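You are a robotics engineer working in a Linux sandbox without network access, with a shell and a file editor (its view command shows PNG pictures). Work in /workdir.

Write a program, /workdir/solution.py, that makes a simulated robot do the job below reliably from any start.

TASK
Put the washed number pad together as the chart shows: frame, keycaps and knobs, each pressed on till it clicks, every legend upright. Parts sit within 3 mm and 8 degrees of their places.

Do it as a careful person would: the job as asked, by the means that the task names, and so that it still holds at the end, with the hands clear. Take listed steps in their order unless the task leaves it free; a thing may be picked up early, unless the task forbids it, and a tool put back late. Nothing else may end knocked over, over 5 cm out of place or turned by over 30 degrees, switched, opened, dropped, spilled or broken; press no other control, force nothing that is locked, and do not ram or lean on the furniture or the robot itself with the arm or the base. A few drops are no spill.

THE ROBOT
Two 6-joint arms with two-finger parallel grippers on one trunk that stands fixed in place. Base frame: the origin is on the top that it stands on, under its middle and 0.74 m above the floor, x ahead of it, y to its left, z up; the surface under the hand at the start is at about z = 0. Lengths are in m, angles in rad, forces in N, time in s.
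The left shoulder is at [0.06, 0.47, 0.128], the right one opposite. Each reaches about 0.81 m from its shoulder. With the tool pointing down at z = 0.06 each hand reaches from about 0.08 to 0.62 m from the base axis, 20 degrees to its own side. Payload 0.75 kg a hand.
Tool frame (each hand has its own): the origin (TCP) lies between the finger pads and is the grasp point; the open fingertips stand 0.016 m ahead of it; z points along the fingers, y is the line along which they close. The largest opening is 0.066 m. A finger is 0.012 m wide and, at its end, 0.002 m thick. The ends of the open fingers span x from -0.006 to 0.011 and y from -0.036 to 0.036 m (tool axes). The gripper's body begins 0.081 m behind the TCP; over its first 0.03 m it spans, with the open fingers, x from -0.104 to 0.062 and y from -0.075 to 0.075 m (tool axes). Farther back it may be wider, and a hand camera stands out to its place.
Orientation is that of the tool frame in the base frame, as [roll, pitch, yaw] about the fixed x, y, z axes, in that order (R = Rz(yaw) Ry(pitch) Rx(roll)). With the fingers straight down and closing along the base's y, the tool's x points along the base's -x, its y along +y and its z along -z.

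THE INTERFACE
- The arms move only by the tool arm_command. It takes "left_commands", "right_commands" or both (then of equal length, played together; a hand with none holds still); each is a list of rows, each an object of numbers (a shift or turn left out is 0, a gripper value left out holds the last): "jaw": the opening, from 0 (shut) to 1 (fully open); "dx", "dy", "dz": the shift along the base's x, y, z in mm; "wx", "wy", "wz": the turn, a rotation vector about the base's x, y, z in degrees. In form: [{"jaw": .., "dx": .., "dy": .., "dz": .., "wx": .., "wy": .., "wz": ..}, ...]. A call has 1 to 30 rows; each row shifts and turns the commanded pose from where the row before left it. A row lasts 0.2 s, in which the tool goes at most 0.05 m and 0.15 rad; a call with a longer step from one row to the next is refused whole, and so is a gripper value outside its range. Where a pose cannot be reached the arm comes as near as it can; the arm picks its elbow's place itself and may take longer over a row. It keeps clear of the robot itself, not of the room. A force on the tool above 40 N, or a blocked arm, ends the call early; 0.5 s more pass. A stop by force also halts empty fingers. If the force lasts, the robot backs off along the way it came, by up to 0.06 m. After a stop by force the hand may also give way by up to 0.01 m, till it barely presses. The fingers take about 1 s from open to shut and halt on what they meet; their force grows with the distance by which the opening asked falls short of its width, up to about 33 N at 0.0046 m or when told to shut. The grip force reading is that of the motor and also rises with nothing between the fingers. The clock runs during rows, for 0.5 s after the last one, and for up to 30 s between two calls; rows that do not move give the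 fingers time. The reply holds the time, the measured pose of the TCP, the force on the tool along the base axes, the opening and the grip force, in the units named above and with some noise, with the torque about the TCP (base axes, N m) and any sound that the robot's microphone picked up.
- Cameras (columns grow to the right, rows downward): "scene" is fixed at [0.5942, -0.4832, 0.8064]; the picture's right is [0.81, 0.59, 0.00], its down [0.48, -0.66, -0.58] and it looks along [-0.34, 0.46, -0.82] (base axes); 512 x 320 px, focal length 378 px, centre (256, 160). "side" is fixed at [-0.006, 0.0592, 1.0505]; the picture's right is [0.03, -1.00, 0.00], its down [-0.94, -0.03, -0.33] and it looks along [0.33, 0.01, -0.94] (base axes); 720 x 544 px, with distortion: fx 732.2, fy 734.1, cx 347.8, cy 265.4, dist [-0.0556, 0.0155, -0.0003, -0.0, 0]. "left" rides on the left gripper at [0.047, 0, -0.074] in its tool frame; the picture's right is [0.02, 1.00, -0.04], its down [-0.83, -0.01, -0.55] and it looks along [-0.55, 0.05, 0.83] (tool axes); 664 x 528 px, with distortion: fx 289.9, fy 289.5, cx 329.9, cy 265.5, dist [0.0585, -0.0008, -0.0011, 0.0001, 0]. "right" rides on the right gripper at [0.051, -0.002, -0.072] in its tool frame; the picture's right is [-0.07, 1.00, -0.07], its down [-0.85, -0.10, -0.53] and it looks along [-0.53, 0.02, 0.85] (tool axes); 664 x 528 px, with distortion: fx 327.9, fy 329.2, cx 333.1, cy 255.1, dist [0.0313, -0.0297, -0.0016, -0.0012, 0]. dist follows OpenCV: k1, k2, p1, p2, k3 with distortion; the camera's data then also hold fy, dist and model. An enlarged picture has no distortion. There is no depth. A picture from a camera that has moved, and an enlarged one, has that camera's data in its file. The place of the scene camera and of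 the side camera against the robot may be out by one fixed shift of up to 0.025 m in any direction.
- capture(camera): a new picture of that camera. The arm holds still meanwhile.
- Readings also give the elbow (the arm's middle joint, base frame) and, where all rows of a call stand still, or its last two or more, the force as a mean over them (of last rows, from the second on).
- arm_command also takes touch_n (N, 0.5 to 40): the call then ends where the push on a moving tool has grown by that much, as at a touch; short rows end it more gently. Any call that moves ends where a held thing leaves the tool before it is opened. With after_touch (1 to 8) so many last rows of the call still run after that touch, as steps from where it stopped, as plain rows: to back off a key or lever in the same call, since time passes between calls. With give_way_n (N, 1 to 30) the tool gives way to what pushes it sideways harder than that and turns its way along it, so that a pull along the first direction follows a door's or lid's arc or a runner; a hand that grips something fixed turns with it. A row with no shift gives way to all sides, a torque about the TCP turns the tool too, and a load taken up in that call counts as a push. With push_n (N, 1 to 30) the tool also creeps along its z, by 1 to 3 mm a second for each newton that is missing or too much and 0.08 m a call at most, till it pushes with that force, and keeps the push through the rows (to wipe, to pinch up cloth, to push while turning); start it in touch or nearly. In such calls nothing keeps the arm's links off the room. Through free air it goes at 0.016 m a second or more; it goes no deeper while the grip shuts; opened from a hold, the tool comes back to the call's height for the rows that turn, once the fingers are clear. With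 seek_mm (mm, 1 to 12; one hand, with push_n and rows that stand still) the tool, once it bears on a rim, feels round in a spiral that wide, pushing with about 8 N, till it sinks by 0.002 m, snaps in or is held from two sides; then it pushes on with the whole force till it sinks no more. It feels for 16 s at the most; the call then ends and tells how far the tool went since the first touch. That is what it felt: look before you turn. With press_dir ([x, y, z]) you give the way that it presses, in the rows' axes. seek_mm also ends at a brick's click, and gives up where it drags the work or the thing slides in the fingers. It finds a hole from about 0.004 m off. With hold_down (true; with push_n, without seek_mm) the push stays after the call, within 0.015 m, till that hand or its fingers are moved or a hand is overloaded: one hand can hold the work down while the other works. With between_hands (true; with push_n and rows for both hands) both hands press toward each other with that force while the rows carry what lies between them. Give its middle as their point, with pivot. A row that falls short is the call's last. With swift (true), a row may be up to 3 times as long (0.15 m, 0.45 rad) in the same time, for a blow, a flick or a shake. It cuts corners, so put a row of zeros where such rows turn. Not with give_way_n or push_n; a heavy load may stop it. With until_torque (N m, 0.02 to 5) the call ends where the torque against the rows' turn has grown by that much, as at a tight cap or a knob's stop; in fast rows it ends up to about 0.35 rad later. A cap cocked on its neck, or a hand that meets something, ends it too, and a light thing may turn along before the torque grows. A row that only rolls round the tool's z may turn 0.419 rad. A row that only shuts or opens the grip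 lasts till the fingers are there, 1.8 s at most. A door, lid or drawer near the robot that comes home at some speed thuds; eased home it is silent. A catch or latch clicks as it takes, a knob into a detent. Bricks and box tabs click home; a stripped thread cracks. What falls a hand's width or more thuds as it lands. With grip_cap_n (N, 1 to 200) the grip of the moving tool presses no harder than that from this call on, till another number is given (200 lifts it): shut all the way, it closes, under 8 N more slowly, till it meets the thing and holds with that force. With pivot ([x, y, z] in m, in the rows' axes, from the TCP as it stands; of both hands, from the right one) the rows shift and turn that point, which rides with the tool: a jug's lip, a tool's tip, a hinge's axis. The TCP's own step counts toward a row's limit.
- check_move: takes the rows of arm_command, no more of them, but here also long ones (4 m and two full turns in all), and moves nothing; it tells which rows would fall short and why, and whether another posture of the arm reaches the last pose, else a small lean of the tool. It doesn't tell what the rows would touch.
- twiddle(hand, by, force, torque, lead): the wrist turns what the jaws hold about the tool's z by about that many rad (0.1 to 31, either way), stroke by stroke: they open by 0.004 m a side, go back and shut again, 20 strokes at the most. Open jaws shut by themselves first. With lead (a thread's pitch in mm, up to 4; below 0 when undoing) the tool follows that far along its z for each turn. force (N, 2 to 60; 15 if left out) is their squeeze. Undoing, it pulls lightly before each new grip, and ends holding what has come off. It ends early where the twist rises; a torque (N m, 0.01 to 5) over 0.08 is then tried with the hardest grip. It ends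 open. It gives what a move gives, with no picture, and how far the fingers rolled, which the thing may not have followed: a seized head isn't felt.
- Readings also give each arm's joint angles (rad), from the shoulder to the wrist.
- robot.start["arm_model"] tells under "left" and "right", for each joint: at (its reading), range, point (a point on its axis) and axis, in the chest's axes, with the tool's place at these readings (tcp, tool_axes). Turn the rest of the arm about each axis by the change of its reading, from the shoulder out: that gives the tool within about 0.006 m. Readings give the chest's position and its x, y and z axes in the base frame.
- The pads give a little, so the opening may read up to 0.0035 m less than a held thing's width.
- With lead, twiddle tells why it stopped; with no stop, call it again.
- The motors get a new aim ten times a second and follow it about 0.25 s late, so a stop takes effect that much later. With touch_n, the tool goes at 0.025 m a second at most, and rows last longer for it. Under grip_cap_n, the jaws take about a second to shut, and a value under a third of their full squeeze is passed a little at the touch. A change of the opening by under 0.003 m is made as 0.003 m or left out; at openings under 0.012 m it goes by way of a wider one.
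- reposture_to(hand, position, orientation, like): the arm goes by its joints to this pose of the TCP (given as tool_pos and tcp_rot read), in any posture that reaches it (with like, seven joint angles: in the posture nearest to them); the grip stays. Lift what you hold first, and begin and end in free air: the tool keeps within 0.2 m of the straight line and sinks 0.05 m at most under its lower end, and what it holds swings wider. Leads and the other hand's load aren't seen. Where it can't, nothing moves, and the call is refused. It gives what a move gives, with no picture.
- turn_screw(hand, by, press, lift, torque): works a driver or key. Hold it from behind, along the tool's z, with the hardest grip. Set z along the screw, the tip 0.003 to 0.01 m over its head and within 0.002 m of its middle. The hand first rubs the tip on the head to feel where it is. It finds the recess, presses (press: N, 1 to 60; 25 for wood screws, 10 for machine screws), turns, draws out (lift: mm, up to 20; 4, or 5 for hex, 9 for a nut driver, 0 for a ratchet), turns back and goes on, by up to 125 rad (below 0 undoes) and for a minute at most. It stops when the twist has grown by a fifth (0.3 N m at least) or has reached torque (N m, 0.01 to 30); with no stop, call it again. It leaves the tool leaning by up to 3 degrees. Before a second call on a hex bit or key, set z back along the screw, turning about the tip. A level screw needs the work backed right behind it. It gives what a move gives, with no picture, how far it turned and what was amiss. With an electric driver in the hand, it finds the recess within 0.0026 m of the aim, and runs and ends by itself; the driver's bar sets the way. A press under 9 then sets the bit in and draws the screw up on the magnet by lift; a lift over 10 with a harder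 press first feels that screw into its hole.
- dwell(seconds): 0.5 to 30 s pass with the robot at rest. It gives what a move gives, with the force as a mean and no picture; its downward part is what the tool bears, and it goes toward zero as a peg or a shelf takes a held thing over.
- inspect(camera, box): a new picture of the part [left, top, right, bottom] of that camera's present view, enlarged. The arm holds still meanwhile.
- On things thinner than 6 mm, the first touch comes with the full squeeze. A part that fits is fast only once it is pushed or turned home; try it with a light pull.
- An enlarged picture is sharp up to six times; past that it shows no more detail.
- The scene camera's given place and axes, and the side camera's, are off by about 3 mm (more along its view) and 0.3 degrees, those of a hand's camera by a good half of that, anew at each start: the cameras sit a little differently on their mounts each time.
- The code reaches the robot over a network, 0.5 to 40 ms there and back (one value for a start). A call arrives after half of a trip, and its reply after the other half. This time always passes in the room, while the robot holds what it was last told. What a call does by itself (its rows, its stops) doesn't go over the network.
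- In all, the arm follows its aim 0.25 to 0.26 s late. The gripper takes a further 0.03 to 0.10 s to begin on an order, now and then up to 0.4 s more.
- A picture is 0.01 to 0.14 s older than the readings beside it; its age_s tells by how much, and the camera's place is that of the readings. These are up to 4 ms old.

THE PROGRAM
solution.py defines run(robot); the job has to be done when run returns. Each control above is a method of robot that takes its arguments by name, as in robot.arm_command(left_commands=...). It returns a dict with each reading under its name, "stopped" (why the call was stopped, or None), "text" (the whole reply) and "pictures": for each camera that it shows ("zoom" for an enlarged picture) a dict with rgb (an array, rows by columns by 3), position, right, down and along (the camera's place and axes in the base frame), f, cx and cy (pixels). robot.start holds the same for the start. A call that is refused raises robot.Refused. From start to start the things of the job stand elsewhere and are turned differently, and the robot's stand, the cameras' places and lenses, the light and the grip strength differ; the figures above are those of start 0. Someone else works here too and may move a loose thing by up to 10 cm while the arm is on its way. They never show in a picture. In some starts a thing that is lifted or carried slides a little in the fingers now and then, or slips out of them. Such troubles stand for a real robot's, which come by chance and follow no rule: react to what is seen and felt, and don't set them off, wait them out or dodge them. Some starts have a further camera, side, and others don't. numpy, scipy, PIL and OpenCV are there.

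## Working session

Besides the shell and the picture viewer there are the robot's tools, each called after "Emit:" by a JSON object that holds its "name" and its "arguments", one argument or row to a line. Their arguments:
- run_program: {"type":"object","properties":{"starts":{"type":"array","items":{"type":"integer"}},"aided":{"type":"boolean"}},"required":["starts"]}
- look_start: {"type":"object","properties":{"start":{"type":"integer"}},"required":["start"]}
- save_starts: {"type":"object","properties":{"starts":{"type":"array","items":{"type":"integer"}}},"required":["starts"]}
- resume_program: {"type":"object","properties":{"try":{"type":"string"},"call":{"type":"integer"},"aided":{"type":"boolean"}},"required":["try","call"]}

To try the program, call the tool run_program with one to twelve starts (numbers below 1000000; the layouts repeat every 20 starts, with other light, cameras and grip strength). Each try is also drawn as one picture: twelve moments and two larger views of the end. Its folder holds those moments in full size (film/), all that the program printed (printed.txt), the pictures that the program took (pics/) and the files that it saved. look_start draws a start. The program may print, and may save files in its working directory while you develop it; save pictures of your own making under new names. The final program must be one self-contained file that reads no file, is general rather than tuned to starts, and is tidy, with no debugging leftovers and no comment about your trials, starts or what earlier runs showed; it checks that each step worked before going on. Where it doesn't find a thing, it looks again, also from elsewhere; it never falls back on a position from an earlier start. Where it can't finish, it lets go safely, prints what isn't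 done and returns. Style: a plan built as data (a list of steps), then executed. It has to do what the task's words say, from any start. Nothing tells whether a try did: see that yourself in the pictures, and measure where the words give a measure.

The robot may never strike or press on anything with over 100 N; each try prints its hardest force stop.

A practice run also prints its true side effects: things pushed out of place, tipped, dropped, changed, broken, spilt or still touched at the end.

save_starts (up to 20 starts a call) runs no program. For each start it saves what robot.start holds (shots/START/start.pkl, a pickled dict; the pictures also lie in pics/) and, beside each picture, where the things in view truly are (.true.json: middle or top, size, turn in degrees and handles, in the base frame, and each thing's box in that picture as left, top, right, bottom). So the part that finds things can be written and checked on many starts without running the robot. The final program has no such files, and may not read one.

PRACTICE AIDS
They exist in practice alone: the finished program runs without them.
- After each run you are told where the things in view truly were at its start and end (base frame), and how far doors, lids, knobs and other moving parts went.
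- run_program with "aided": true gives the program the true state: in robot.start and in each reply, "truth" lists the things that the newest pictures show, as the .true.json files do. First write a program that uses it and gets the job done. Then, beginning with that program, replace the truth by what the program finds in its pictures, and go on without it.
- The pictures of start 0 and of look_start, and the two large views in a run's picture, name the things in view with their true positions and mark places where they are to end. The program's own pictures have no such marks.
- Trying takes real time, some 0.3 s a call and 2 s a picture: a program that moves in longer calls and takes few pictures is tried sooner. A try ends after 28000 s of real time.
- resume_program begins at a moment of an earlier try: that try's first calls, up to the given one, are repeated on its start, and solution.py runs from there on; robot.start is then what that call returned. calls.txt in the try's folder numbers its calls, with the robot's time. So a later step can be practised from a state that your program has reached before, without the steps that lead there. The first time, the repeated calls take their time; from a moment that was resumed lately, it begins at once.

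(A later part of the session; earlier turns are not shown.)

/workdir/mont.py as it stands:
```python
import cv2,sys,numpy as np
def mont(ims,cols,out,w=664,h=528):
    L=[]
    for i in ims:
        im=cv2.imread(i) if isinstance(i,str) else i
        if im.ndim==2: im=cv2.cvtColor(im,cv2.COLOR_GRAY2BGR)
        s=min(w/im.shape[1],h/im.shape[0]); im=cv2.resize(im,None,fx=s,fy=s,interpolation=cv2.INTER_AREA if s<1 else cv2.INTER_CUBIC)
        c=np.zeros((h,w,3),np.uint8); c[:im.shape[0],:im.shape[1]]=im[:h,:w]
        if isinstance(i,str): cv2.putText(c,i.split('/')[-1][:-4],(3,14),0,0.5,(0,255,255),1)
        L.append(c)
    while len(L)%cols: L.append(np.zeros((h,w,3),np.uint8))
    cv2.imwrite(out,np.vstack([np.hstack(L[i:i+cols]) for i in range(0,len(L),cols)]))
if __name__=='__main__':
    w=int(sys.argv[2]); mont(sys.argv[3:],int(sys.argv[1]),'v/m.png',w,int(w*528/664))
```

```bash
cd /workdir && ls && ls src dev runs && cat mk.sh && cat src/a_geom.py src/b_kit.py
```

```text
__pycache__
dev
mk.sh
mont.py
pics
runs
shots
solution.py
src
start0
v
dev:
a1.py
a2.py
a3.py
a4.py
an.py
b1.py
b10.py
b11.py
b2.py
b3.py
b4.py
b5.py
b6.py
b7.py
b8.py
b9.py
base0.py
dbg.py
e1.py
e2.py
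e3.py
e4.py
show.py
t.py
x1.py
x2.py
x3.py
x_common.py

runs:
002_start0
003_start18
003_start2
004_start0
004_start1
004_start3
004_start5
005_start0
006_start0
006_start14
006_start16
006_start5
007_start12
007_start4
008_start4
008_start5
009_start0
009_start1
009_start9

src:
a_geom.py
b_kit.py
c_view.py
d_arm.py
#!/bin/bash
# mk.sh extra files...
cd /workdir; cat src/[a-y]_*.py "$@" dev/dbg.py > solution.py; python3 -m py_compile solution.py
import base64
import zlib

import cv2
import numpy as np
from scipy.optimize import least_squares
from scipy.spatial.transform import Rotation

MM = 0.001
DEG = np.pi / 180
UP = np.array([0.0, 0.0, 1.0])


# ---------------------------------------------------------------- poses

def rot(vector):
    return cv2.Rodrigues(np.asarray(vector, float))[0]


def rotvec(R):
    return Rotation.from_matrix(R).as_rotvec()


def rz(angle):
    return rot([0, 0, angle])


def pose(R=np.eye(3), p=(0, 0, 0)):
    T = np.eye(4)
    T[:3, :3], T[:3, 3] = R, p
    return T


def shift(x=0.0, y=0.0, z=0.0):
    return pose(p=(x, y, z))


def inv(T):
    return pose(T[:3, :3].T, -T[:3, :3].T @ T[:3, 3])


def act(T, points):
    return np.asarray(points, float) @ T[:3, :3].T + T[:3, 3]


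def norm(v):
    return np.linalg.norm(v, axis=-1)


def unit(v):
    return v / np.maximum(norm(v), 1e-12)[..., None]


def wrap(angle, period=2 * np.pi):
    return (angle + period / 2) % period - period / 2


def yaw_of(T):
    return np.arctan2(T[1, 0] - T[0, 1], T[0, 0] + T[1, 1])


def tilt_of(T):
    return np.arccos(np.clip(abs(T[2, 2]), 0, 1))


def level(T):
    return pose(rz(yaw_of(T)), T[:3, 3])


def ring(radius, z=0.0, centre=(0, 0), n=16):
    a = np.arange(n) * 2 * np.pi / n
    return np.c_[centre[0] + radius * np.cos(a), centre[1] + radius * np.sin(a), np.full(n, z)]


def oblong(x0, x1, y0, y1, z):
    return np.array([[x0, y0, z], [x1, y0, z], [x1, y1, z], [x0, y1, z]], float)


# ---------------------------------------------------------------- the parts and the hand

PITCH = 19.05
KEYS = {"Num": (0, 0), "/": (1, 0), "x": (2, 0), "-": (3, 0),
        "7": (0, 1), "8": (1, 1), "9": (2, 1), "+": (3, 1.5),
        "4": (0, 2), "5": (1, 2), "6": (2, 2),
        "1": (0, 3), "2": (1, 3), "3": (2, 3), "Enter": (3, 3.5),
        "0": (0.5, 4), "Del": (2, 4)}
TIP = np.array([2.5, 0, 16]) * MM


def key_centre(key):
    column, row = KEYS[key]
    return np.array([(column - 1.5) * PITCH, (2 - row) * PITCH, 0])


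class Kit:
    """The parts' shapes. Their measures are given for a key pitch of 19.05; `unit` is one of these in metres."""

    def __init__(self, unit):
        self.unit = unit

    def cap_loops(self, key):
        x, y = (PITCH * (place % 1) for place in KEYS[key])
        return [oblong(-a - x, a + x, -a - y, a + y, z) * self.unit for a, z in ((9, 0), (7.05, 12))]

    def cap(self, key):
        return Shape().wall(*self.cap_loops(key))

    def pad(self, keys=KEYS):
        shape = Shape().loop(oblong(-38.9, 38.9, -48.4, 48.4, 0) * self.unit)
        shape.loop(oblong(-48.6, 48.6, -57.2, 80.8, -1.1) * self.unit)
        for key in keys:
            shape.loop((key_centre(key) + oblong(-3.3, 3.3, -2.8, 2.8, 6)) * self.unit)
        return shape


def fingertips(gap):
    """The edges of the fingertips that the hand's camera sees against the room, in the tool frame."""
    near, far, outer = np.array([[9.3, -0.15, 16], [-1.1, -0.15, 16], [9.3, 1.45, 16]]) * MM + [0, gap / 2, 0]
    back = np.array([[-2.7, 0.85, -12], [2.7, 4.5, -12]]) * MM
    shape = Shape()
    for side in ([1, 1, 1], [1, -1, 1]):
        shape.add(np.array([near, far, near, outer]) * side,
                  np.array([far, far + back[0], outer, outer + back[1]]) * side, -UP, -UP)
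    return shape


def finger_hulls(gap):
    points = np.array([[10, -0.7, 16], [-1.8, -0.7, 16], [10, 2, 16], [22, 21, -34], [27, 60, -45],
                       [-23, 3, -69], [0, 60, -69]]) * MM + [0, gap / 2, 0]
    return points, points * [1, -1, 1]


def hold(point, yaw, lean=0.0):
    """The tool pose with the fingertips at a point, pointing down, leaning about the line along which they close."""
    return pose(rz(yaw) @ rot([0, np.pi + lean, 0]), point) @ shift(*-TIP)
```

```bash
cd /workdir && cat src/c_view.py src/d_arm.py
```

```text
# ---------------------------------------------------------------- fitting edge models to pictures

class Shape:
    """Edges of a solid, each with the normals of the two faces that meet in it."""

    def __init__(self):
        self.ends, self.faces, self.smooth = np.zeros((0, 2, 3)), np.zeros((0, 2, 3)), np.zeros(0, bool)

    def add(self, a, b, face=UP, other=UP, smooth=False):
        a, b, face, other = np.broadcast_arrays(a, b, face, other)
        self.ends = np.r_[self.ends, np.stack([a, b], 1)]
        self.faces = np.r_[self.faces, np.stack([face, other], 1)]
        self.smooth = np.r_[self.smooth, np.full(len(a), smooth)]
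        return self

    def loop(self, points):
        return self.add(points, np.roll(points, -1, 0))

    def wall(self, low, high, smooth=False):
        """The wall between two loops: anticlockwise round a solid, clockwise round a hole."""
        out = unit(np.cross(np.roll(low, -1, 0) - low, high - low))
        self.add(high, np.roll(high, -1, 0), out, UP).add(low, np.roll(low, -1, 0), out, -UP)
        return self.add(low, high, out, np.roll(out, 1, 0), smooth)

    def seen_from(self, eye):
        front = (self.faces * unit(eye - self.ends.mean(1))[:, None]).sum(2) > 0
        return self.ends[np.where(self.smooth, front[:, 0] != front[:, 1], front.any(1))]


class View:
    """An undistorted picture. `pose` is its camera's; `clear` marks the pixels that the hand doesn't hide."""

    def __init__(self, picture, camera):
        self.rgb = cv2.GaussianBlur(np.asarray(picture["rgb"], np.float32), (0, 0), 0.7)
        self.tone = np.sqrt(self.rgb + 4)
        self.f, self.c = picture["f"], np.array([picture["cx"], picture["cy"]])
        self.pose = camera
        self.clear = np.ones(self.rgb.shape[:2], np.uint8)

    def project(self, points):
        X = act(inv(self.pose), points)
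        return X[..., :2] / np.maximum(X[..., 2:], 1e-3) * self.f + self.c

    def rays(self, pixels):
        xy = (np.asarray(pixels, float) - self.c) / self.f
        return np.concatenate([xy, np.ones_like(xy[..., :1])], -1) @ self.pose[:3, :3].T

    def on_plane(self, pixels, z):
        rays = self.rays(pixels)
        return self.pose[:3, 3] + rays * (z - self.pose[2, 3]) / np.minimum(rays[..., 2:], -1e-3)

    def hide(self, points):
        hull = cv2.convexHull(np.clip(self.project(points), -2e4, 2e4).astype(np.int32))
        cv2.fillConvexPoly(self.clear, hull, 0)

    def shows(self, points):
        return sample(self.clear, self.project(points).reshape(1, -1, 2), cv2.BORDER_CONSTANT)[0] > 0

    def flat(self, T, half, size):
        """The square of that half width in the xy plane of T, as seen from straight above."""
        u = ((np.arange(size) + 0.5) / size * 2 - 1) * half
        x, y = np.meshgrid(u, -u)
        return sample(self.rgb, self.project(act(T, np.dstack([x, y, 0 * x]))))

    def pieces(self, shape, T, length):
        """The edges of a shape that show here, cut into pieces about that many pixels long."""
        ends = shape.seen_from(act(inv(T), self.pose[:3, 3]))
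        px = self.project(act(T, ends))
        count = np.clip(np.round(norm(px[:, 1] - px[:, 0]) / length), 1, 80).astype(int)
        edge = np.repeat(np.arange(len(ends)), count)
        index = np.concatenate([np.arange(n) for n in count])
        u = (index[:, None] + [0.1, 0.9]) / count[edge, None]
        cut = ends[edge, :1] + u[..., None] * (ends[edge, 1:] - ends[edge, :1])
        return cut[self.shows(act(T, cut)).reshape(-1, 2).all(1)]

    def edges_near(self, px, reach):
        """Looks across each piece for an edge: its place, its normal and its strength."""
        along = px[:, 1] - px[:, 0]
        normal = unit(along)[:, ::-1] * [1, -1]
        steps = np.arange(-reach - 2, reach + 3)
        across = steps[None, :, None] * normal[:, None]
        profile = np.mean([sample(self.tone, (px[:, 0] + u * along)[:, None] + across)
                           for u in np.linspace(0, 1, 9)], 0)
        slope = norm(profile[:, 2:] - profile[:, :-2])
        left, mid, right = slope[:, :-2], slope[:, 1:-1], slope[:, 2:]
        merit = np.sqrt(mid) * (mid >= left) * (mid >= right) / (1 + (steps[2:-2] / reach) ** 2)
        best = np.arange(len(px)), merit.argmax(1)
        bend = np.minimum(left[best] - 2 * mid[best] + right[best], -1e-6)
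        offset = best[1] - reach + np.clip(0.5 * (left[best] - right[best]) / bend, -1, 1)
        return px.mean(1) + offset[:, None] * normal, normal, mid[best] * (merit[best] > 0)


def sample(image, pixels, border=cv2.BORDER_REPLICATE):
    pixels = np.clip(pixels, -3e4, 3e4).astype(np.float32)
    return cv2.remap(image, pixels[..., 0], pixels[..., 1], cv2.INTER_LINEAR, borderMode=border)


def nudged(T, x):
    return T @ pose(rot(x[3:]), x[:3])


def fit(views, shape, T, spread, reaches=(8, 4, 2, 2), prior=None):
    """Moves a shape onto the edges in the views.

    `spread` says how far the pose may be off `prior` (x, y, z and three turns, in its own axes).
    Returns the pose and the share of the shape's edges that was found.
    """
    prior = T if prior is None else prior
    share = 0.0
    for reach in reaches:
        marks = []
        for view in views:
            cut = view.pieces(shape, T, 18)
            if len(cut):
                marks.append((view, cut.mean(1), *view.edges_near(view.project(act(T, cut)), reach)))
        if not marks:
            return T, 0.0
        strength = np.concatenate([mark[4] for mark in marks])

        def misses(T):
            off = inv(prior) @ T
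            edges = [((view.project(act(T, P)) - at) * normal).sum(1) for view, P, at, normal, _ in marks]
            return np.concatenate(edges + [np.r_[off[:3, 3], rotvec(off[:3, :3])] / spread])

        for scale in (0.6, 0.35, 0.25, 0.25):
            miss = misses(T)
            J = np.array([misses(nudged(T, d)) - miss for d in np.eye(6) * 1e-6]).T / 1e-6
            weight = np.r_[np.minimum(strength / 0.4, 1) ** 2 / (1 + (miss[:-6] / (scale * reach)) ** 2), np.ones(6)]
            T = nudged(T, -np.linalg.solve(J.T * weight @ J, J.T * weight @ miss))
        share = np.sum((abs(misses(T)[:-6]) < 1.2) & (strength > 0.12)) / max(len(strength), 12)
    return T, share


def hunt(view, shape, poses, radius, grain=0.45 * MM):
    """Slides the outline of each pose over the picture. Returns (score, shift in pixels, pose), best first."""
    depth = act(inv(view.pose), act(poses[0], shape.ends.mean((0, 1))))[2]
    k = min(1.0, depth / view.f / grain)
    small = cv2.GaussianBlur(cv2.resize(view.tone, None, fx=k, fy=k, interpolation=cv2.INTER_AREA), (0, 0), 0.8)
    r = int(radius * view.f * k / depth) + 1
    gx, gy = (np.pad(cv2.Sobel(small, -1, *d, ksize=1), ((r + 2,) * 2, (r + 2,) * 2, (0, 0))) for d in ((1, 0), (0, 1)))
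    found = []
    for T in poses:
        px = (view.project(act(T, view.pieces(shape, T, 22 / k))) + 0.5) * k - 0.5
        score, total = np.zeros((2 * r + 1, 2 * r + 1), np.float32), 1e-6
        for a, b in px:
            length = float(norm(b - a))
            spots = np.round(np.linspace(a, b, int(length / 4) + 2)).astype(int) + 2
            sx, sy = (sum(g[y:y + 2 * r + 1, x:x + 2 * r + 1] for x, y in spots) for g in (gx, gy))
            tx, ty = (float(t) / len(spots) for t in unit(b - a))
            power = cv2.transform((sx * ty - sy * tx) ** 2, np.ones((1, 3))) ** 0.5
            score += length * power / (power + 0.35)
            total += length
        _, best, _, at = cv2.minMaxLoc(score)
        found.append((best / total, (np.array(at) - r) / k, T))
    return sorted(found, key=lambda item: -item[0])


def slid(view, T, pixels, height=0.0):
    """The pose moved level so that its point at that height shifts by so many pixels."""
    point = act(T, [0, 0, height])
    return shift(*(view.on_plane(view.project(point) + pixels, point[2]) - point)) @ T


def farther(view, T, factor):
    return shift(*(factor - 1) * (T[:3, 3] - view.pose[:3, 3])) @ T


def locate(view, shape, T, yaws, radius, depth_doubt, tilt_doubt=0.01):
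    """Finds a shape within `radius` of T, turned by one of `yaws`. Returns its pose and the share of edges found."""
    middle = shape.ends.mean((0, 1))[2]
    depths = 1 + 0.04 * np.arange(-round(depth_doubt / 0.04), round(depth_doubt / 0.04) + 1)
    rough = hunt(view, shape, [farther(view, T @ pose(rz(a)), d) for a in yaws for d in depths], radius)
    results = []
    for _, pixels, T in rough[:3]:
        T = slid(view, T, pixels, middle)
        near = [farther(view, T @ pose(rz(a * DEG)), d) for a in (-2.5, 0, 2.5) for d in (0.96, 0.98, 1, 1.02, 1.04)]
        _, pixels, T = hunt(view, shape, near, 1.5 * MM, 0.25 * MM)[0]
        reach = int(np.clip(0.5 * MM * view.f / norm(T[:3, 3] - view.pose[:3, 3]), 2, 8))
        spread = np.array([0.005, 0.005, 0.005, tilt_doubt, tilt_doubt, 0.1])
        results.append(fit([view], shape, slid(view, T, pixels, middle), spread, (reach, max(2, reach // 2), 2)))
        if results[-1][1] > 0.8:
            break
    return max(results, key=lambda result: result[1])


# ---------------------------------------------------------------- an arm

class Trouble(Exception):
    """A step didn't go as it should."""


class Arm:
    """An arm with its gripper and camera. Its poses are true ones: `offsets` corrects the joints' readings.

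    Friction lets each joint trail its aim by anything from `low` to `high`; the aims make up for that.
    """

    SLACK = np.array([0.3, 2.1, 0.75, 0.3, 0.55, 0.4]) * DEG

    def __init__(self, robot, name):
        self.robot, self.name, self.reading = robot, name, robot.start
        model, joints = robot.start["arm_model"][name], [0, 1, 3, 4, 5, 6]
        shoulder, elbow, wrist = np.array(model["point"])[[1, 3, 5]]
        self.shoulder = shoulder + robot.start["chest position"]
        self.links = norm(np.diff([shoulder, elbow, wrist, model["tcp"]], axis=0))
        bend = np.arccos(unit(elbow - shoulder)[2]) - model["at"][1]
        self.limits = np.array(model["range"])[joints] + np.array([[0, bend, -bend, 0, 0, 0]]).T
        self.optics = robot.start["pictures"][name]
        axes = Rotation.from_matrix(np.transpose([self.optics[axis] for axis in ("right", "down", "along")]))
        self.lens = inv(self.read_pose()) @ pose(axes.as_matrix(), self.optics["position"])
        self.offsets = np.zeros(6)
        self.slack = self.SLACK.copy()
        self.start_afresh()

    def start_afresh(self):
        self.aim = self.read_pose()
        self.low = -self.slack / 2

    def read(self, what):
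        return np.array(self.reading[f"{self.name}_{what}"])

    def read_pose(self):
        return pose(Rotation.from_euler("xyz", self.read("tcp_rot")).as_matrix(), self.read("tool_pos"))

    def joints(self):
        return self.ik(self.read_pose()) + self.offsets

    def tool(self):
        return self.fk(self.joints())

    def gap(self):
        return float(self.read("finger_gap"))

    def elbow_and_wrist(self, q):
        pitches = np.array([q[1], q[1] + q[2]])
        links = np.c_[np.sin(pitches), [0, 0], np.cos(pitches)] * self.links[:2, None]
        return self.shoulder + np.cumsum(links, 0) @ rz(q[0]).T

    def fk(self, q):
        R = rz(q[0]) @ rot([0, q[1] + q[2], 0]) @ rz(q[3]) @ rot([0, q[4], 0]) @ rz(q[5])
        return pose(R, self.elbow_and_wrist(q)[1] + self.links[2] * R[:, 2])

    def ik(self, T):
        upper, fore, hand = self.links
        wrist = T[:3, 3] - hand * T[:3, 2] - self.shoulder
        heading = np.arctan2(wrist[1], wrist[0])
        elbow = np.arccos(np.clip((wrist @ wrist - upper ** 2 - fore ** 2) / (2 * upper * fore), -1, 1))
        lift = np.arctan2(norm(wrist[:2]), wrist[2]) - np.arctan2(fore * np.sin(elbow), upper + fore * np.cos(elbow))
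        M = (rz(heading) @ rot([0, lift + elbow, 0])).T @ T[:3, :3]
        return np.array([heading, lift, elbow, np.arctan2(M[1, 2], M[0, 2]), np.arccos(np.clip(M[2, 2], -1, 1)),
                         np.arctan2(M[2, 1], -M[2, 0])])

    def reaches(self, q):
        inside = np.all(q > self.limits[:, 0] + 0.15) and np.all(q < self.limits[:, 1] - 0.15)
        return inside and q[2] > 0.33 and q[4] > 0.3

    def rows(self, aims):
        """The rows that lead through these aims, and the aim that they end at."""
        rows, at = [], self.aim
        for aim in aims:
            step = np.r_[(aim - at)[:3, 3] / MM, rotvec(aim[:3, :3] @ at[:3, :3].T) / DEG]
            count = int(max(norm(step[:3]) / 48, norm(step[3:]) / 8.4)) + 1
            step = np.round(step / count, 1)
            rows += [dict(zip(("dx", "dy", "dz", "wx", "wy", "wz"), step.tolist())) for _ in range(count)]
            at = pose(rot(step[3:] * DEG * count) @ at[:3, :3], at[:3, 3] + step[:3] * MM * count)
        return rows, at

    def send(self, aims, gap=None, **options):
        rows, self.aim = self.rows(aims)
        if gap is not None:
            rows[0]["jaw"] = float(np.clip(gap / 0.066, 0, 1))
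        for first in range(0, len(rows), 30):
            self.reading = self.robot.arm_command(**{self.name + "_commands": rows[first:first + 30]}, **options)
            if self.reading["stopped"] or "out of reach" in self.reading["text"]:
                self.start_afresh()
                raise Trouble(f"the {self.name} arm stopped: {self.reading['stopped'] or 'out of reach'}")

    def lag(self):
        return self.ik(self.aim) + self.offsets - self.joints()

    def follow(self, path, gap=None, load=0.0):
        """Goes through joint angles, first taking up the slack of each joint that has to move."""
        before = at = self.joints()
        lead = np.clip(self.lag(), self.low, self.low + self.slack)
        aims = []
        for q in path:
            moves = abs(q - at) > 0.05 * DEG
            lead = np.where(moves, self.low + self.slack * (q > at), lead)
            aims += [] if aims else [at + lead]
            at = np.where(moves, q, at)
            aims.append(at + lead)
        self.send([self.fk(q - self.offsets) for q in aims], gap)
        self.low = np.where(abs(self.joints() - before) > 0.1 * DEG, self.low + self.lag() - lead, self.low)
        self.low = np.clip(self.low, self.lag() - self.slack, self.lag())

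    def jacobian(self, q, point):
        return np.array([act(self.fk(q + d), point) - act(self.fk(q), point) for d in np.eye(6) * 1e-5]).T / 1e-5

    def nudge(self, way, point=TIP, height_weight=0.3, learn=True):
        """Shifts a point of the tool by a few millimetres. It doesn't turn the aim, as small turns come out roughly."""
        q, lag = self.joints(), self.lag()
        axes = rz(q[0])
        per_metre = np.array([self.ik(shift(*axis * 1e-4) @ self.aim) - self.ik(self.aim) for axis in axes.T]) / 1e-4
        J = self.jacobian(q, point)
        best = np.linalg.lstsq(per_metre.T[:3], (self.low + self.slack / 2 - lag)[:3], rcond=None)[0] + way @ axes
        for span in ([8, 6, 20], [1, 0.6, 2]):
            steps = best + np.stack(np.meshgrid(*[np.linspace(-1, 1, n) for n in (33, 21, 33)]), -1).reshape(-1, 3) * span * MM
            lags, cost = lag + steps @ per_metre, 1e-4 * norm(steps) ** 2
            for doubt in (-0.04, 0.04):
                moves = lags - np.clip(lags, self.low - doubt * self.slack, self.low + (1 + doubt) * self.slack)
                cost += norm((moves @ J.T - way) * [1, 1, height_weight]) ** 2
            best = steps[cost.argmin()]
        # The arm ignores a very short last row, so first ease the aim within the shoulder's slack.
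        ease = 2 * MM * np.sign((lag + best @ per_metre - self.low - self.slack / 2)[1]) * UP
        goal = shift(*axes @ best) @ self.aim
        self.send([shift(*ease) @ goal, goal] if norm(best) < 1.5 * MM and EASE else [goal])
        if learn:
            moved, lag, high = self.joints() - q, self.lag(), self.low + self.slack
            rose, fell = (moved > 0.08 * DEG) | (lag > high), (moved < -0.08 * DEG) | (lag < self.low)
            wider = np.where(rose, lag - high, np.where(fell, self.low - lag, 0))
            self.slack = np.clip(self.slack + 0.7 * wider, 0.5 * self.SLACK, 1.6 * self.SLACK)
            self.low = np.where(rose, lag - self.slack, np.where(fell, lag, self.low))

    def line(self, T, gap=None, step=12 * MM):
        start = self.tool()
        way, turn = (T - start)[:3, 3], rotvec(T[:3, :3] @ start[:3, :3].T)
        count = int(max(norm(way) / step, norm(turn) / (5 * DEG))) + 2
        shares = np.sin(np.arange(1, count + 1) / count * np.pi / 2)
        self.follow([self.ik(pose(rot(turn * u) @ start[:3, :3], start[:3, 3] + way * u)) for u in shares], gap)

    def arc(self, stations):
        """Joint angles from station to station, a row apart."""
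        path = []
        for a, b in zip(stations, stations[1:]):
            probe = [self.fk(q) for q in np.linspace(a, b, 7)]
            count = int(6 * max(max(norm((B - A)[:3, 3]) / 0.04, norm(rotvec(B[:3, :3] @ A[:3, :3].T)) / 0.135)
                                for A, B in zip(probe, probe[1:]))) + 1
            path += list(np.linspace(a, b, count + 1)[1:])
        last = ([stations[0]] + path)[-2]
        return path[:-1] + [last + (path[-1] - last) * u for u in (0.6, 0.9, 1)]

    def off(self, T, point=TIP):
        """How far that point of the tool is from where it would be at T: sideways, in height, and in angle."""
        now = self.tool()
        way = act(T, point) - act(now, point)
        return np.array([norm(way[:2]), abs(way[2]), norm(rotvec(T[:3, :3] @ now[:3, :3].T))])

    def settle(self, T, sideways=0.4 * MM, height=0.8 * MM, point=TIP, tries=8):
        for _ in range(tries):
            if np.all(self.off(T, point)[:2] < (sideways, height)):
                break
            self.nudge(act(T, point) - act(self.tool(), point), point, sideways / height)
        return self.off(T, point)

    def open_to(self, gap, **options):
        self.send([self.aim] * 3, gap, **options)

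    def look(self, points=None, fingers=True):
        """A picture from the hand's camera, enlarged round these points."""
        tool, optics = self.tool(), self.optics
        size = np.array(optics["rgb"].shape[1::-1])
        corner, extent = np.zeros(2), size
        if points is not None:
            X = act(inv(tool @ self.lens), points)
            px = np.clip(X[:, :2] / np.maximum(X[:, 2:], 0.01) * optics["f"] + [optics["cx"], optics["cy"]], 0, size)
            extent = size * np.clip(max(np.ptp(px, axis=0) / size), 1 / 6, 1)
            corner = np.clip((px.max(0) + px.min(0) - extent) / 2, 0, size - extent)
        reply = self.robot.inspect(camera=self.name, box=[int(v) for v in (*corner, *(corner + extent))])
        view = View(reply["pictures"]["zoom"], tool @ self.lens)
        for hull in finger_hulls(self.gap()) if fingers else ():
            view.hide(act(tool, hull))
        return view

    def find_fingertips(self):
        """Corrects the camera's place on the hand by where it sees the open fingertips."""
        tool, shape = self.tool(), fingertips(self.gap())
        tips = [act(tool, [4 * MM, side * self.gap() / 2, 16 * MM]) for side in (-1, 1)]
        views = [self.look([tip + 4 * MM * UP], fingers=False) for tip in tips]
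        rays = [unit(view.rays(view.project(tip) + hunt(view, shape, [tool], 5 * MM, 0.15 * MM)[0][1]))
                for view, tip in zip(views, tips)]
        across = [np.eye(3) - np.outer(ray, ray) for ray in rays]
        way = np.linalg.solve(sum(across), sum(A @ (views[0].pose[:3, 3] - tip) for A, tip in zip(across, tips)))
        seen, share = fit(views, shape, shift(*way) @ tool, np.array([0.01] * 3 + [0.002] * 3), (10, 5, 3, 2))
        way = act(inv(tool) @ seen, TIP) - TIP
        if share < 0.6 or norm(way) > 10 * MM:
            return False
        self.lens = shift(*-way) @ self.lens
        return True
```

```bash
cd /workdir && cat dev/dbg.py dev/x_common.py dev/x1.py dev/t.py dev/show.py
```

```text
# ---- development layer
import pickle, time, traceback
class Spy:
    def __init__(s,robot):
        s._r=robot; s.start=robot.start; s.Refused=robot.Refused; s.log=[]; s.n=0; s.truth=robot.start.get('truth'); s.tag=None; s.f=open('notes.txt','w')
    def __getattr__(s,name):
        def call(**k):
            r=getattr(s._r,name)(**k); s.n+=1
            if r.get('truth'): s.truth=r['truth']
            extra=[l for l in r['text'].split('\n') if not l.startswith(('t:','left_','right_','chest','taken')) and 'joints allow' not in l and 'times;' not in l]
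            if (extra or r['stopped']) and not (name=='check_move' and 'short' not in r['text']): note('  ',name,r['stopped'],extra)
            s.log.append(dict(n=s.n,name=name,tag=s.tag,args=k,read={a:b for a,b in r.items() if a not in('pictures','truth')},pic={c:{a:b for a,b in p.items() if a!='rgb'} for c,p in r.get('pictures',{}).items()}))
            return r
        return call
    def thing(s,name): return [t for t in s.truth if t['name'].startswith(name)][0]
def fmt(a):
    if isinstance(a,np.ndarray): return '['+' '.join('%.1f'%v for v in a.ravel())+']'
    return '%.2f'%a if isinstance(a,(float,np.floating)) else str(a)
def note(*a): SPY.f.write('[%d] '%SPY.n+' '.join(map(fmt,a))+'\n'); SPY.f.flush()
def six(T): return np.r_[T[:3,3]/MM,rotvec(T[:3,:3])/DEG]
_look=Arm.look
def look(self,*a,**k):
    v=_look(self,*a,**k); v.entry=SPY.log[-1]; v.entry.update(pose=v.pose.copy(),tool=self.tool(),gap=self.gap(),fits=[]); return v
Arm.look=look
_fit=fit
def fit(views,shape,T,*a,**k):
    T,share=_fit(views,shape,T,*a,**k)
    for v in views: v.entry['fits'].append((vars(shape),T,share)); v.entry['clear']=zlib.compress(v.clear.tobytes()); v.entry['pose']=v.pose.copy()
    return T,share
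_settle=Arm.settle
def settle(self,T,*a,**k):
    n=SPY.n; b=self.off(T); o=_settle(self,T,*a,**k); note('    settle',b/[MM,MM,DEG],'->',o/[MM,MM,DEG],SPY.n-n); return o
Arm.settle=settle
_run=run
def run(robot):
    global SPY
    SPY=Spy(robot); t0=time.time()
    try: _run(SPY)
    except Exception: note(traceback.format_exc()); print(traceback.format_exc()[-600:])
    note('real',time.time()-t0,'cpu',time.process_time())
    pickle.dump(dict(log=SPY.log,start={k:v for k,v in robot.start.items() if k!='pictures'}),open('log.pkl','wb'))
NAMES={'num':'Num','divide':'/','times':'x','minus':'-','seven':'7','eight':'8','nine':'9','plus':'+','four':'4','five':'5','six':'6','one':'1','two':'2','three':'3'}
def swing(arm,T,gap=None): arm.follow(arm.arc([arm.joints(),arm.ik(T)]),gap)
def lifted(T,h): return shift(z=h)@T
def setup(robot):
    arms=[Arm(robot,h) for h in ('left','right')]
    for a in arms:
        a.park=hold([0.3,a.shoulder[1],0.22],0); swing(a,a.park); l=a.lens.copy(); note(a.find_fingertips(),(a.lens-l)[:3,3]/MM,a.low/DEG,a.high/DEG)
    th=robot.thing('number pad'); kit=Kit(th['size'][1]/138.8)
    pad=pose(rz(th['yaw']*DEG),[*th['centre'][:2],th['foot_top_z'][0]])@shift(0,-12*kit.unit,21.3*kit.unit)
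    arm=min(arms,key=lambda a:norm(a.shoulder-pad[:3,3])); d=pad[:3,3]-arm.shoulder; az=np.arctan2(d[1],d[0]); obs=[]; P=pad
    for yaw,lean,h in ((0,0,.12),(0,0,.04),(1.2,0,.06),(-1.2,0,.06),(0,-.3,.08),(2.4,0,.07)):
        T=hold(pad[:3,3]+h*UP+rz(az+yaw)@[.03,0,0],az+yaw,lean)
        if not arm.reaches(arm.ik(T)): continue
        swing(arm,T); v=arm.look(act(pad,oblong(-.06,.06,-.07,.09,0)))
        P,share=locate(v,kit.pad(),pad,np.arange(-8,9,4)*DEG,0.015,0,0.05); obs.append((arm.joints(),inv(v.pose)@P)); note('pad',share,six(inv(pad)@P))
    def res(x):
        W=pad@pose(rz(x[9]),x[6:9]); o=[]
        for q,C in obs:
            E=inv(W)@arm.fk(q+x[:6])@arm.lens@pose(C[:3,:3],C[:3,3]*(1+x[10])); o.append(np.r_[E[:3,3]/.0004,rotvec(E[:3,:3])/.003])
        return np.r_[np.ravel(o),x[:6]/[.004,.005,.005,.02,.02,.1]]
    r=least_squares(res,np.zeros(11),loss='soft_l1'); x=r.x; arm.offsets=x[:6]; pad=pad@pose(rz(x[9]),x[6:9]); kit=Kit(kit.unit*(1+x[10]))
    note('cal',arm.name,x[:6]/DEG,x[6:9]/MM,x[9]/DEG,'s %.4f'%(kit.unit/MM),x[10]*100,r.fun.std())
    return arm,kit,pad
def run(robot):
    arm,kit,pad=setup(robot); u=kit.unit; table=pad[2,3]-21.3*u; free=list(KEYS); n=0
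    for name,key in NAMES.items():
        if key=='+' or n>=5: continue
        th=robot.thing(name); part=pose(rz(th['yaw']*DEG),[*th['centre'][:2],table])
        if not 0.2<norm((part[:3,3]-arm.shoulder)[:2])<0.55 or part[0,3]>0.36 or norm(part[:2,3])<.17: continue
        slot=['5','4','6','8','2'][n]; zt=[5,7,3,5,5][n]*MM; err=np.array([[0,0],[0,0],[0,0],[1,0],[0,2]][n])*MM; n+=1
        seat=pad@shift(*(key_centre(slot)+10*UP)*u); shape=kit.cap(key)
        best=lambda P:min((P@pose(rz(k*np.pi/2)) for k in range(4)),key=lambda Q:abs(arm.ik(Q@hold([0,0,0],0))[5]))
        part,seat=best(part),best(seat); G=hold([0,0,zt],0); robot.tag='pick'; note('=====',key,slot,zt/MM,err/MM)
        swing(arm,lifted(part@G,.08),0.034); arm.line(lifted(part@G,.03))
        v=arm.look(act(part,ring(.022,.006))); P,share=locate(v,shape,part,np.array([-7,0,7])*DEG,.012,0); note('part',share,six(inv(part)@P))
        if share<.6: arm.line(lifted(part@G,.08)); n-=1; continue
        part=level(P); arm.line(lifted(part@G,.012)); arm.line(lifted(part@G,.001)); arm.settle(part@G)
        v=arm.look(act(part,ring(.016,.006))); P,share=locate(v,shape,part,[0],.003,0); note('at grasp',share,six(inv(part)@P),six(G@inv(arm.tool())@P))
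        arm.open_to(0); note('gap',arm.gap()/MM,arm.read('gripper_force'))
        def inhand(tag):
            P=arm.tool()@inv(G); v=arm.look(act(P,ring(.02,.006))); Q,share=locate(v,shape,P,[0],.003,0,0.05); note(tag,share,six(inv(P)@Q),'gap',arm.gap()/MM); return inv(Q)@arm.tool()
        inhand('closed'); arm.line(lifted(part@G,.08)); G=inhand('lifted'); robot.tag='place'
        swing(arm,lifted(seat@G,.06)); arm.line(lifted(seat@G,.03)); G=inhand('hover')
        v=arm.look(act(pad,oblong(-.045,.045,-.055,.055,0))); v.hide(act(arm.tool()@inv(G),np.vstack(kit.cap_loops(key))*1.1))
        for k in KEYS:
            if k not in free: v.hide(act(pad@shift(*(key_centre(k)+6*UP)*u),np.vstack(kit.cap_loops(k))*1.1))
        P,share=fit([v],kit.pad(free),pad,np.array([.005]*3+[.003,.003,.02])); note('pad',share,six(inv(pad)@P)); seat=P@inv(pad)@seat
        goal=seat@shift(*err)@G; arm.line(lifted(goal,.002)); arm.settle(lifted(goal,.001),(.3*MM,1*MM,.7*DEG))
        robot.tag='press'; arm.look(act(seat,ring(.025,.003))); a0=arm.aim.copy(); f0=None
        for d in (0,2,4,6,9,12,16,20,25,30,40,50,60):
            try: arm.send([lifted(a0,-d*MM)]*3)
            except Trouble as e: note(e); break
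            F=arm.read('mean force'); f0=F if f0 is None else f0; note('  d',d,six(inv(seat)@arm.tool()@inv(G)),'F',seat[:3,:3].T@(F-f0),'gap',arm.gap()/MM)
            if d in (6,): arm.look(act(seat,ring(.025,.003)))
            if 'click' in arm.reading['text'] or abs(F-f0)[2]>28: break
        inhand('pressed'); arm.send([lifted(a0,-.004)]); arm.open_to(arm.gap()+.004); note('gap',arm.gap()/MM); arm.look(act(seat,ring(.025,.003)))
        arm.line(lifted(goal,.03)); free.remove(slot); v=arm.look(act(seat,ring(.025,.003))); P,share=locate(v,shape,lifted(seat,-.004),[0],.006,0,.05); note('after',share,six(inv(seat)@P)); arm.line(lifted(goal,.06))
import sys,glob,pickle,time,json,os
sys.path.insert(0,'/workdir')
from mont import mont
for f in sorted(glob.glob('/workdir/src/[a-y]_*.py')): exec(compile(open(f).read(),f,'exec'))
np.set_printoptions(precision=3,suppress=True,linewidth=200)
def load(run):
    run=glob.glob(f'/workdir/runs/{run}')[0]
    D=pickle.load(open(f'{run}/log.pkl','rb'))
    fs=sorted([f for f in glob.glob(f'{run}/pics/*.png') if '/000_' not in f],key=lambda f:int(f.split('/')[-1].split('_')[0])); it=iter(fs)
    for e in D['log']:
        for c,p in e['pic'].items():
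            p['file']=next(it,None); e['p']=p
    return D
def campose(p): return pose(Rotation.from_matrix(np.array([p['right'],p['down'],p['along']]).T).as_matrix(),p['position'])
def mkview(p,C=None): return View(dict(p,rgb=cv2.imread(p['file'])[:,:,::-1]),campose(p) if C is None else C)
def draw(view,items,gain=1.3):
    im=np.clip(view.rgb[:,:,::-1]*gain,0,255).astype(np.uint8).copy(); im[view.clear==0]=im[view.clear==0]//2+np.array([40,0,40],np.uint8)
    for shape,T in items:
        for a,b in view.project(act(T,view.pieces(shape,T,18))): cv2.line(im,tuple((a*16).astype(int)),tuple((b*16).astype(int)),(0,255,255),1,cv2.LINE_AA,4)
    return im
def measure(data,fn,p,free,reaches=(5,3,2,2),tilt=0.05):
    """data: list of [views,T]; bundle-adjusts shape parameters (mm)."""
    p=dict(p)
    for reach in reaches:
        S=fn(**p); dS=[(fn(**dict(p,**{k:p[k]+1e-3})).ends-S.ends)/1e-3 for k in free]; H=np.eye(len(free))*1e-2; g=np.zeros(len(free)); allr=[]
        for d in data:
            d[1],sh=fit(d[0],S,d[1],np.array([.005,.005,.005,tilt,tilt,.1]),(reach,)); T=d[1]; Js=[];rs=[];ws=[]
            for v in d[0]:
                cut=v.pieces(S,T,18)
                if not len(cut): continue
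                P=cut.mean(1); A=S.ends[:,0]; Dd=S.ends[:,1]-A
                u=np.clip(((P[:,None]-A)*Dd).sum(2)/(Dd**2).sum(1),0,1); i=norm(A+u[...,None]*Dd-P[:,None]).argmin(1); u=u[np.arange(len(P)),i][:,None]
                at,n,st=v.edges_near(v.project(act(T,cut)),reach); f=lambda T,P:((v.project(act(T,P))-at)*n).sum(1); r=f(T,P)
                Js.append(np.array([(f(nudged(T,e),P)-r)/1e-6 for e in np.eye(6)*1e-6]+[(f(T,P+1e-2*(q[i,0]*(1-u)+q[i,1]*u))-r)/1e-2 for q in dS]).T); rs.append(r); ws.append(np.minimum(st/.4,1)**2/(1+(r/(.4*reach))**2))
            if not Js: continue
            J=np.vstack(Js); r=np.concatenate(rs); w=np.concatenate(ws); A=J.T*w@J; b=J.T*w@r; A[:6,:6]+=np.diag(1/np.array([.05,.05,.05,tilt,tilt,.1])**2)
            X=np.linalg.solve(A[:6,:6],A[:6,6:]); H+=A[6:,6:]-A[6:,:6]@X; g+=b[6:]-X.T@b[:6]; allr.append(r)
        for k,x in zip(free,-np.linalg.solve(H,g)): p[k]+=x
    print({k:round(float(p[k]),2) for k in free},np.median(abs(np.concatenate(allr))).round(2))
    return p
from t import *
# show.py RUN COLS WIDTH n n n ...  (n with suffix r = raw)
D=load(sys.argv[1]); E={e['n']:e for e in D['log']}; L=[]
for a in sys.argv[4:]:
    n=int(a.rstrip('r'))
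    while 'p' not in E[n]: n-=1
    e=E[n]; v=mkview(e['p'],e.get('pose')); items=[]
    if e.get('fits') and not a.endswith('r'):
        v.clear=np.frombuffer(zlib.decompress(e['clear']),np.uint8).reshape(v.clear.shape); last={}
        for d,T,sh in e['fits']:
            S=Shape(); S.__dict__.update(d); k=len(S.ends)
            if k not in last or sh>last[k][2]-.05: last[k]=(S,T,sh)
        items=[x[:2] for x in last.values()]
    im=draw(v,items,min(2.2,230/np.percentile(v.rgb,98))); cv2.putText(im,str(n),(5,28),0,1,(0,255,255),2); L.append(im)
w=int(sys.argv[3]); mont(L,int(sys.argv[2]),'/workdir/v/m.png',w,int(w*528/664))
```

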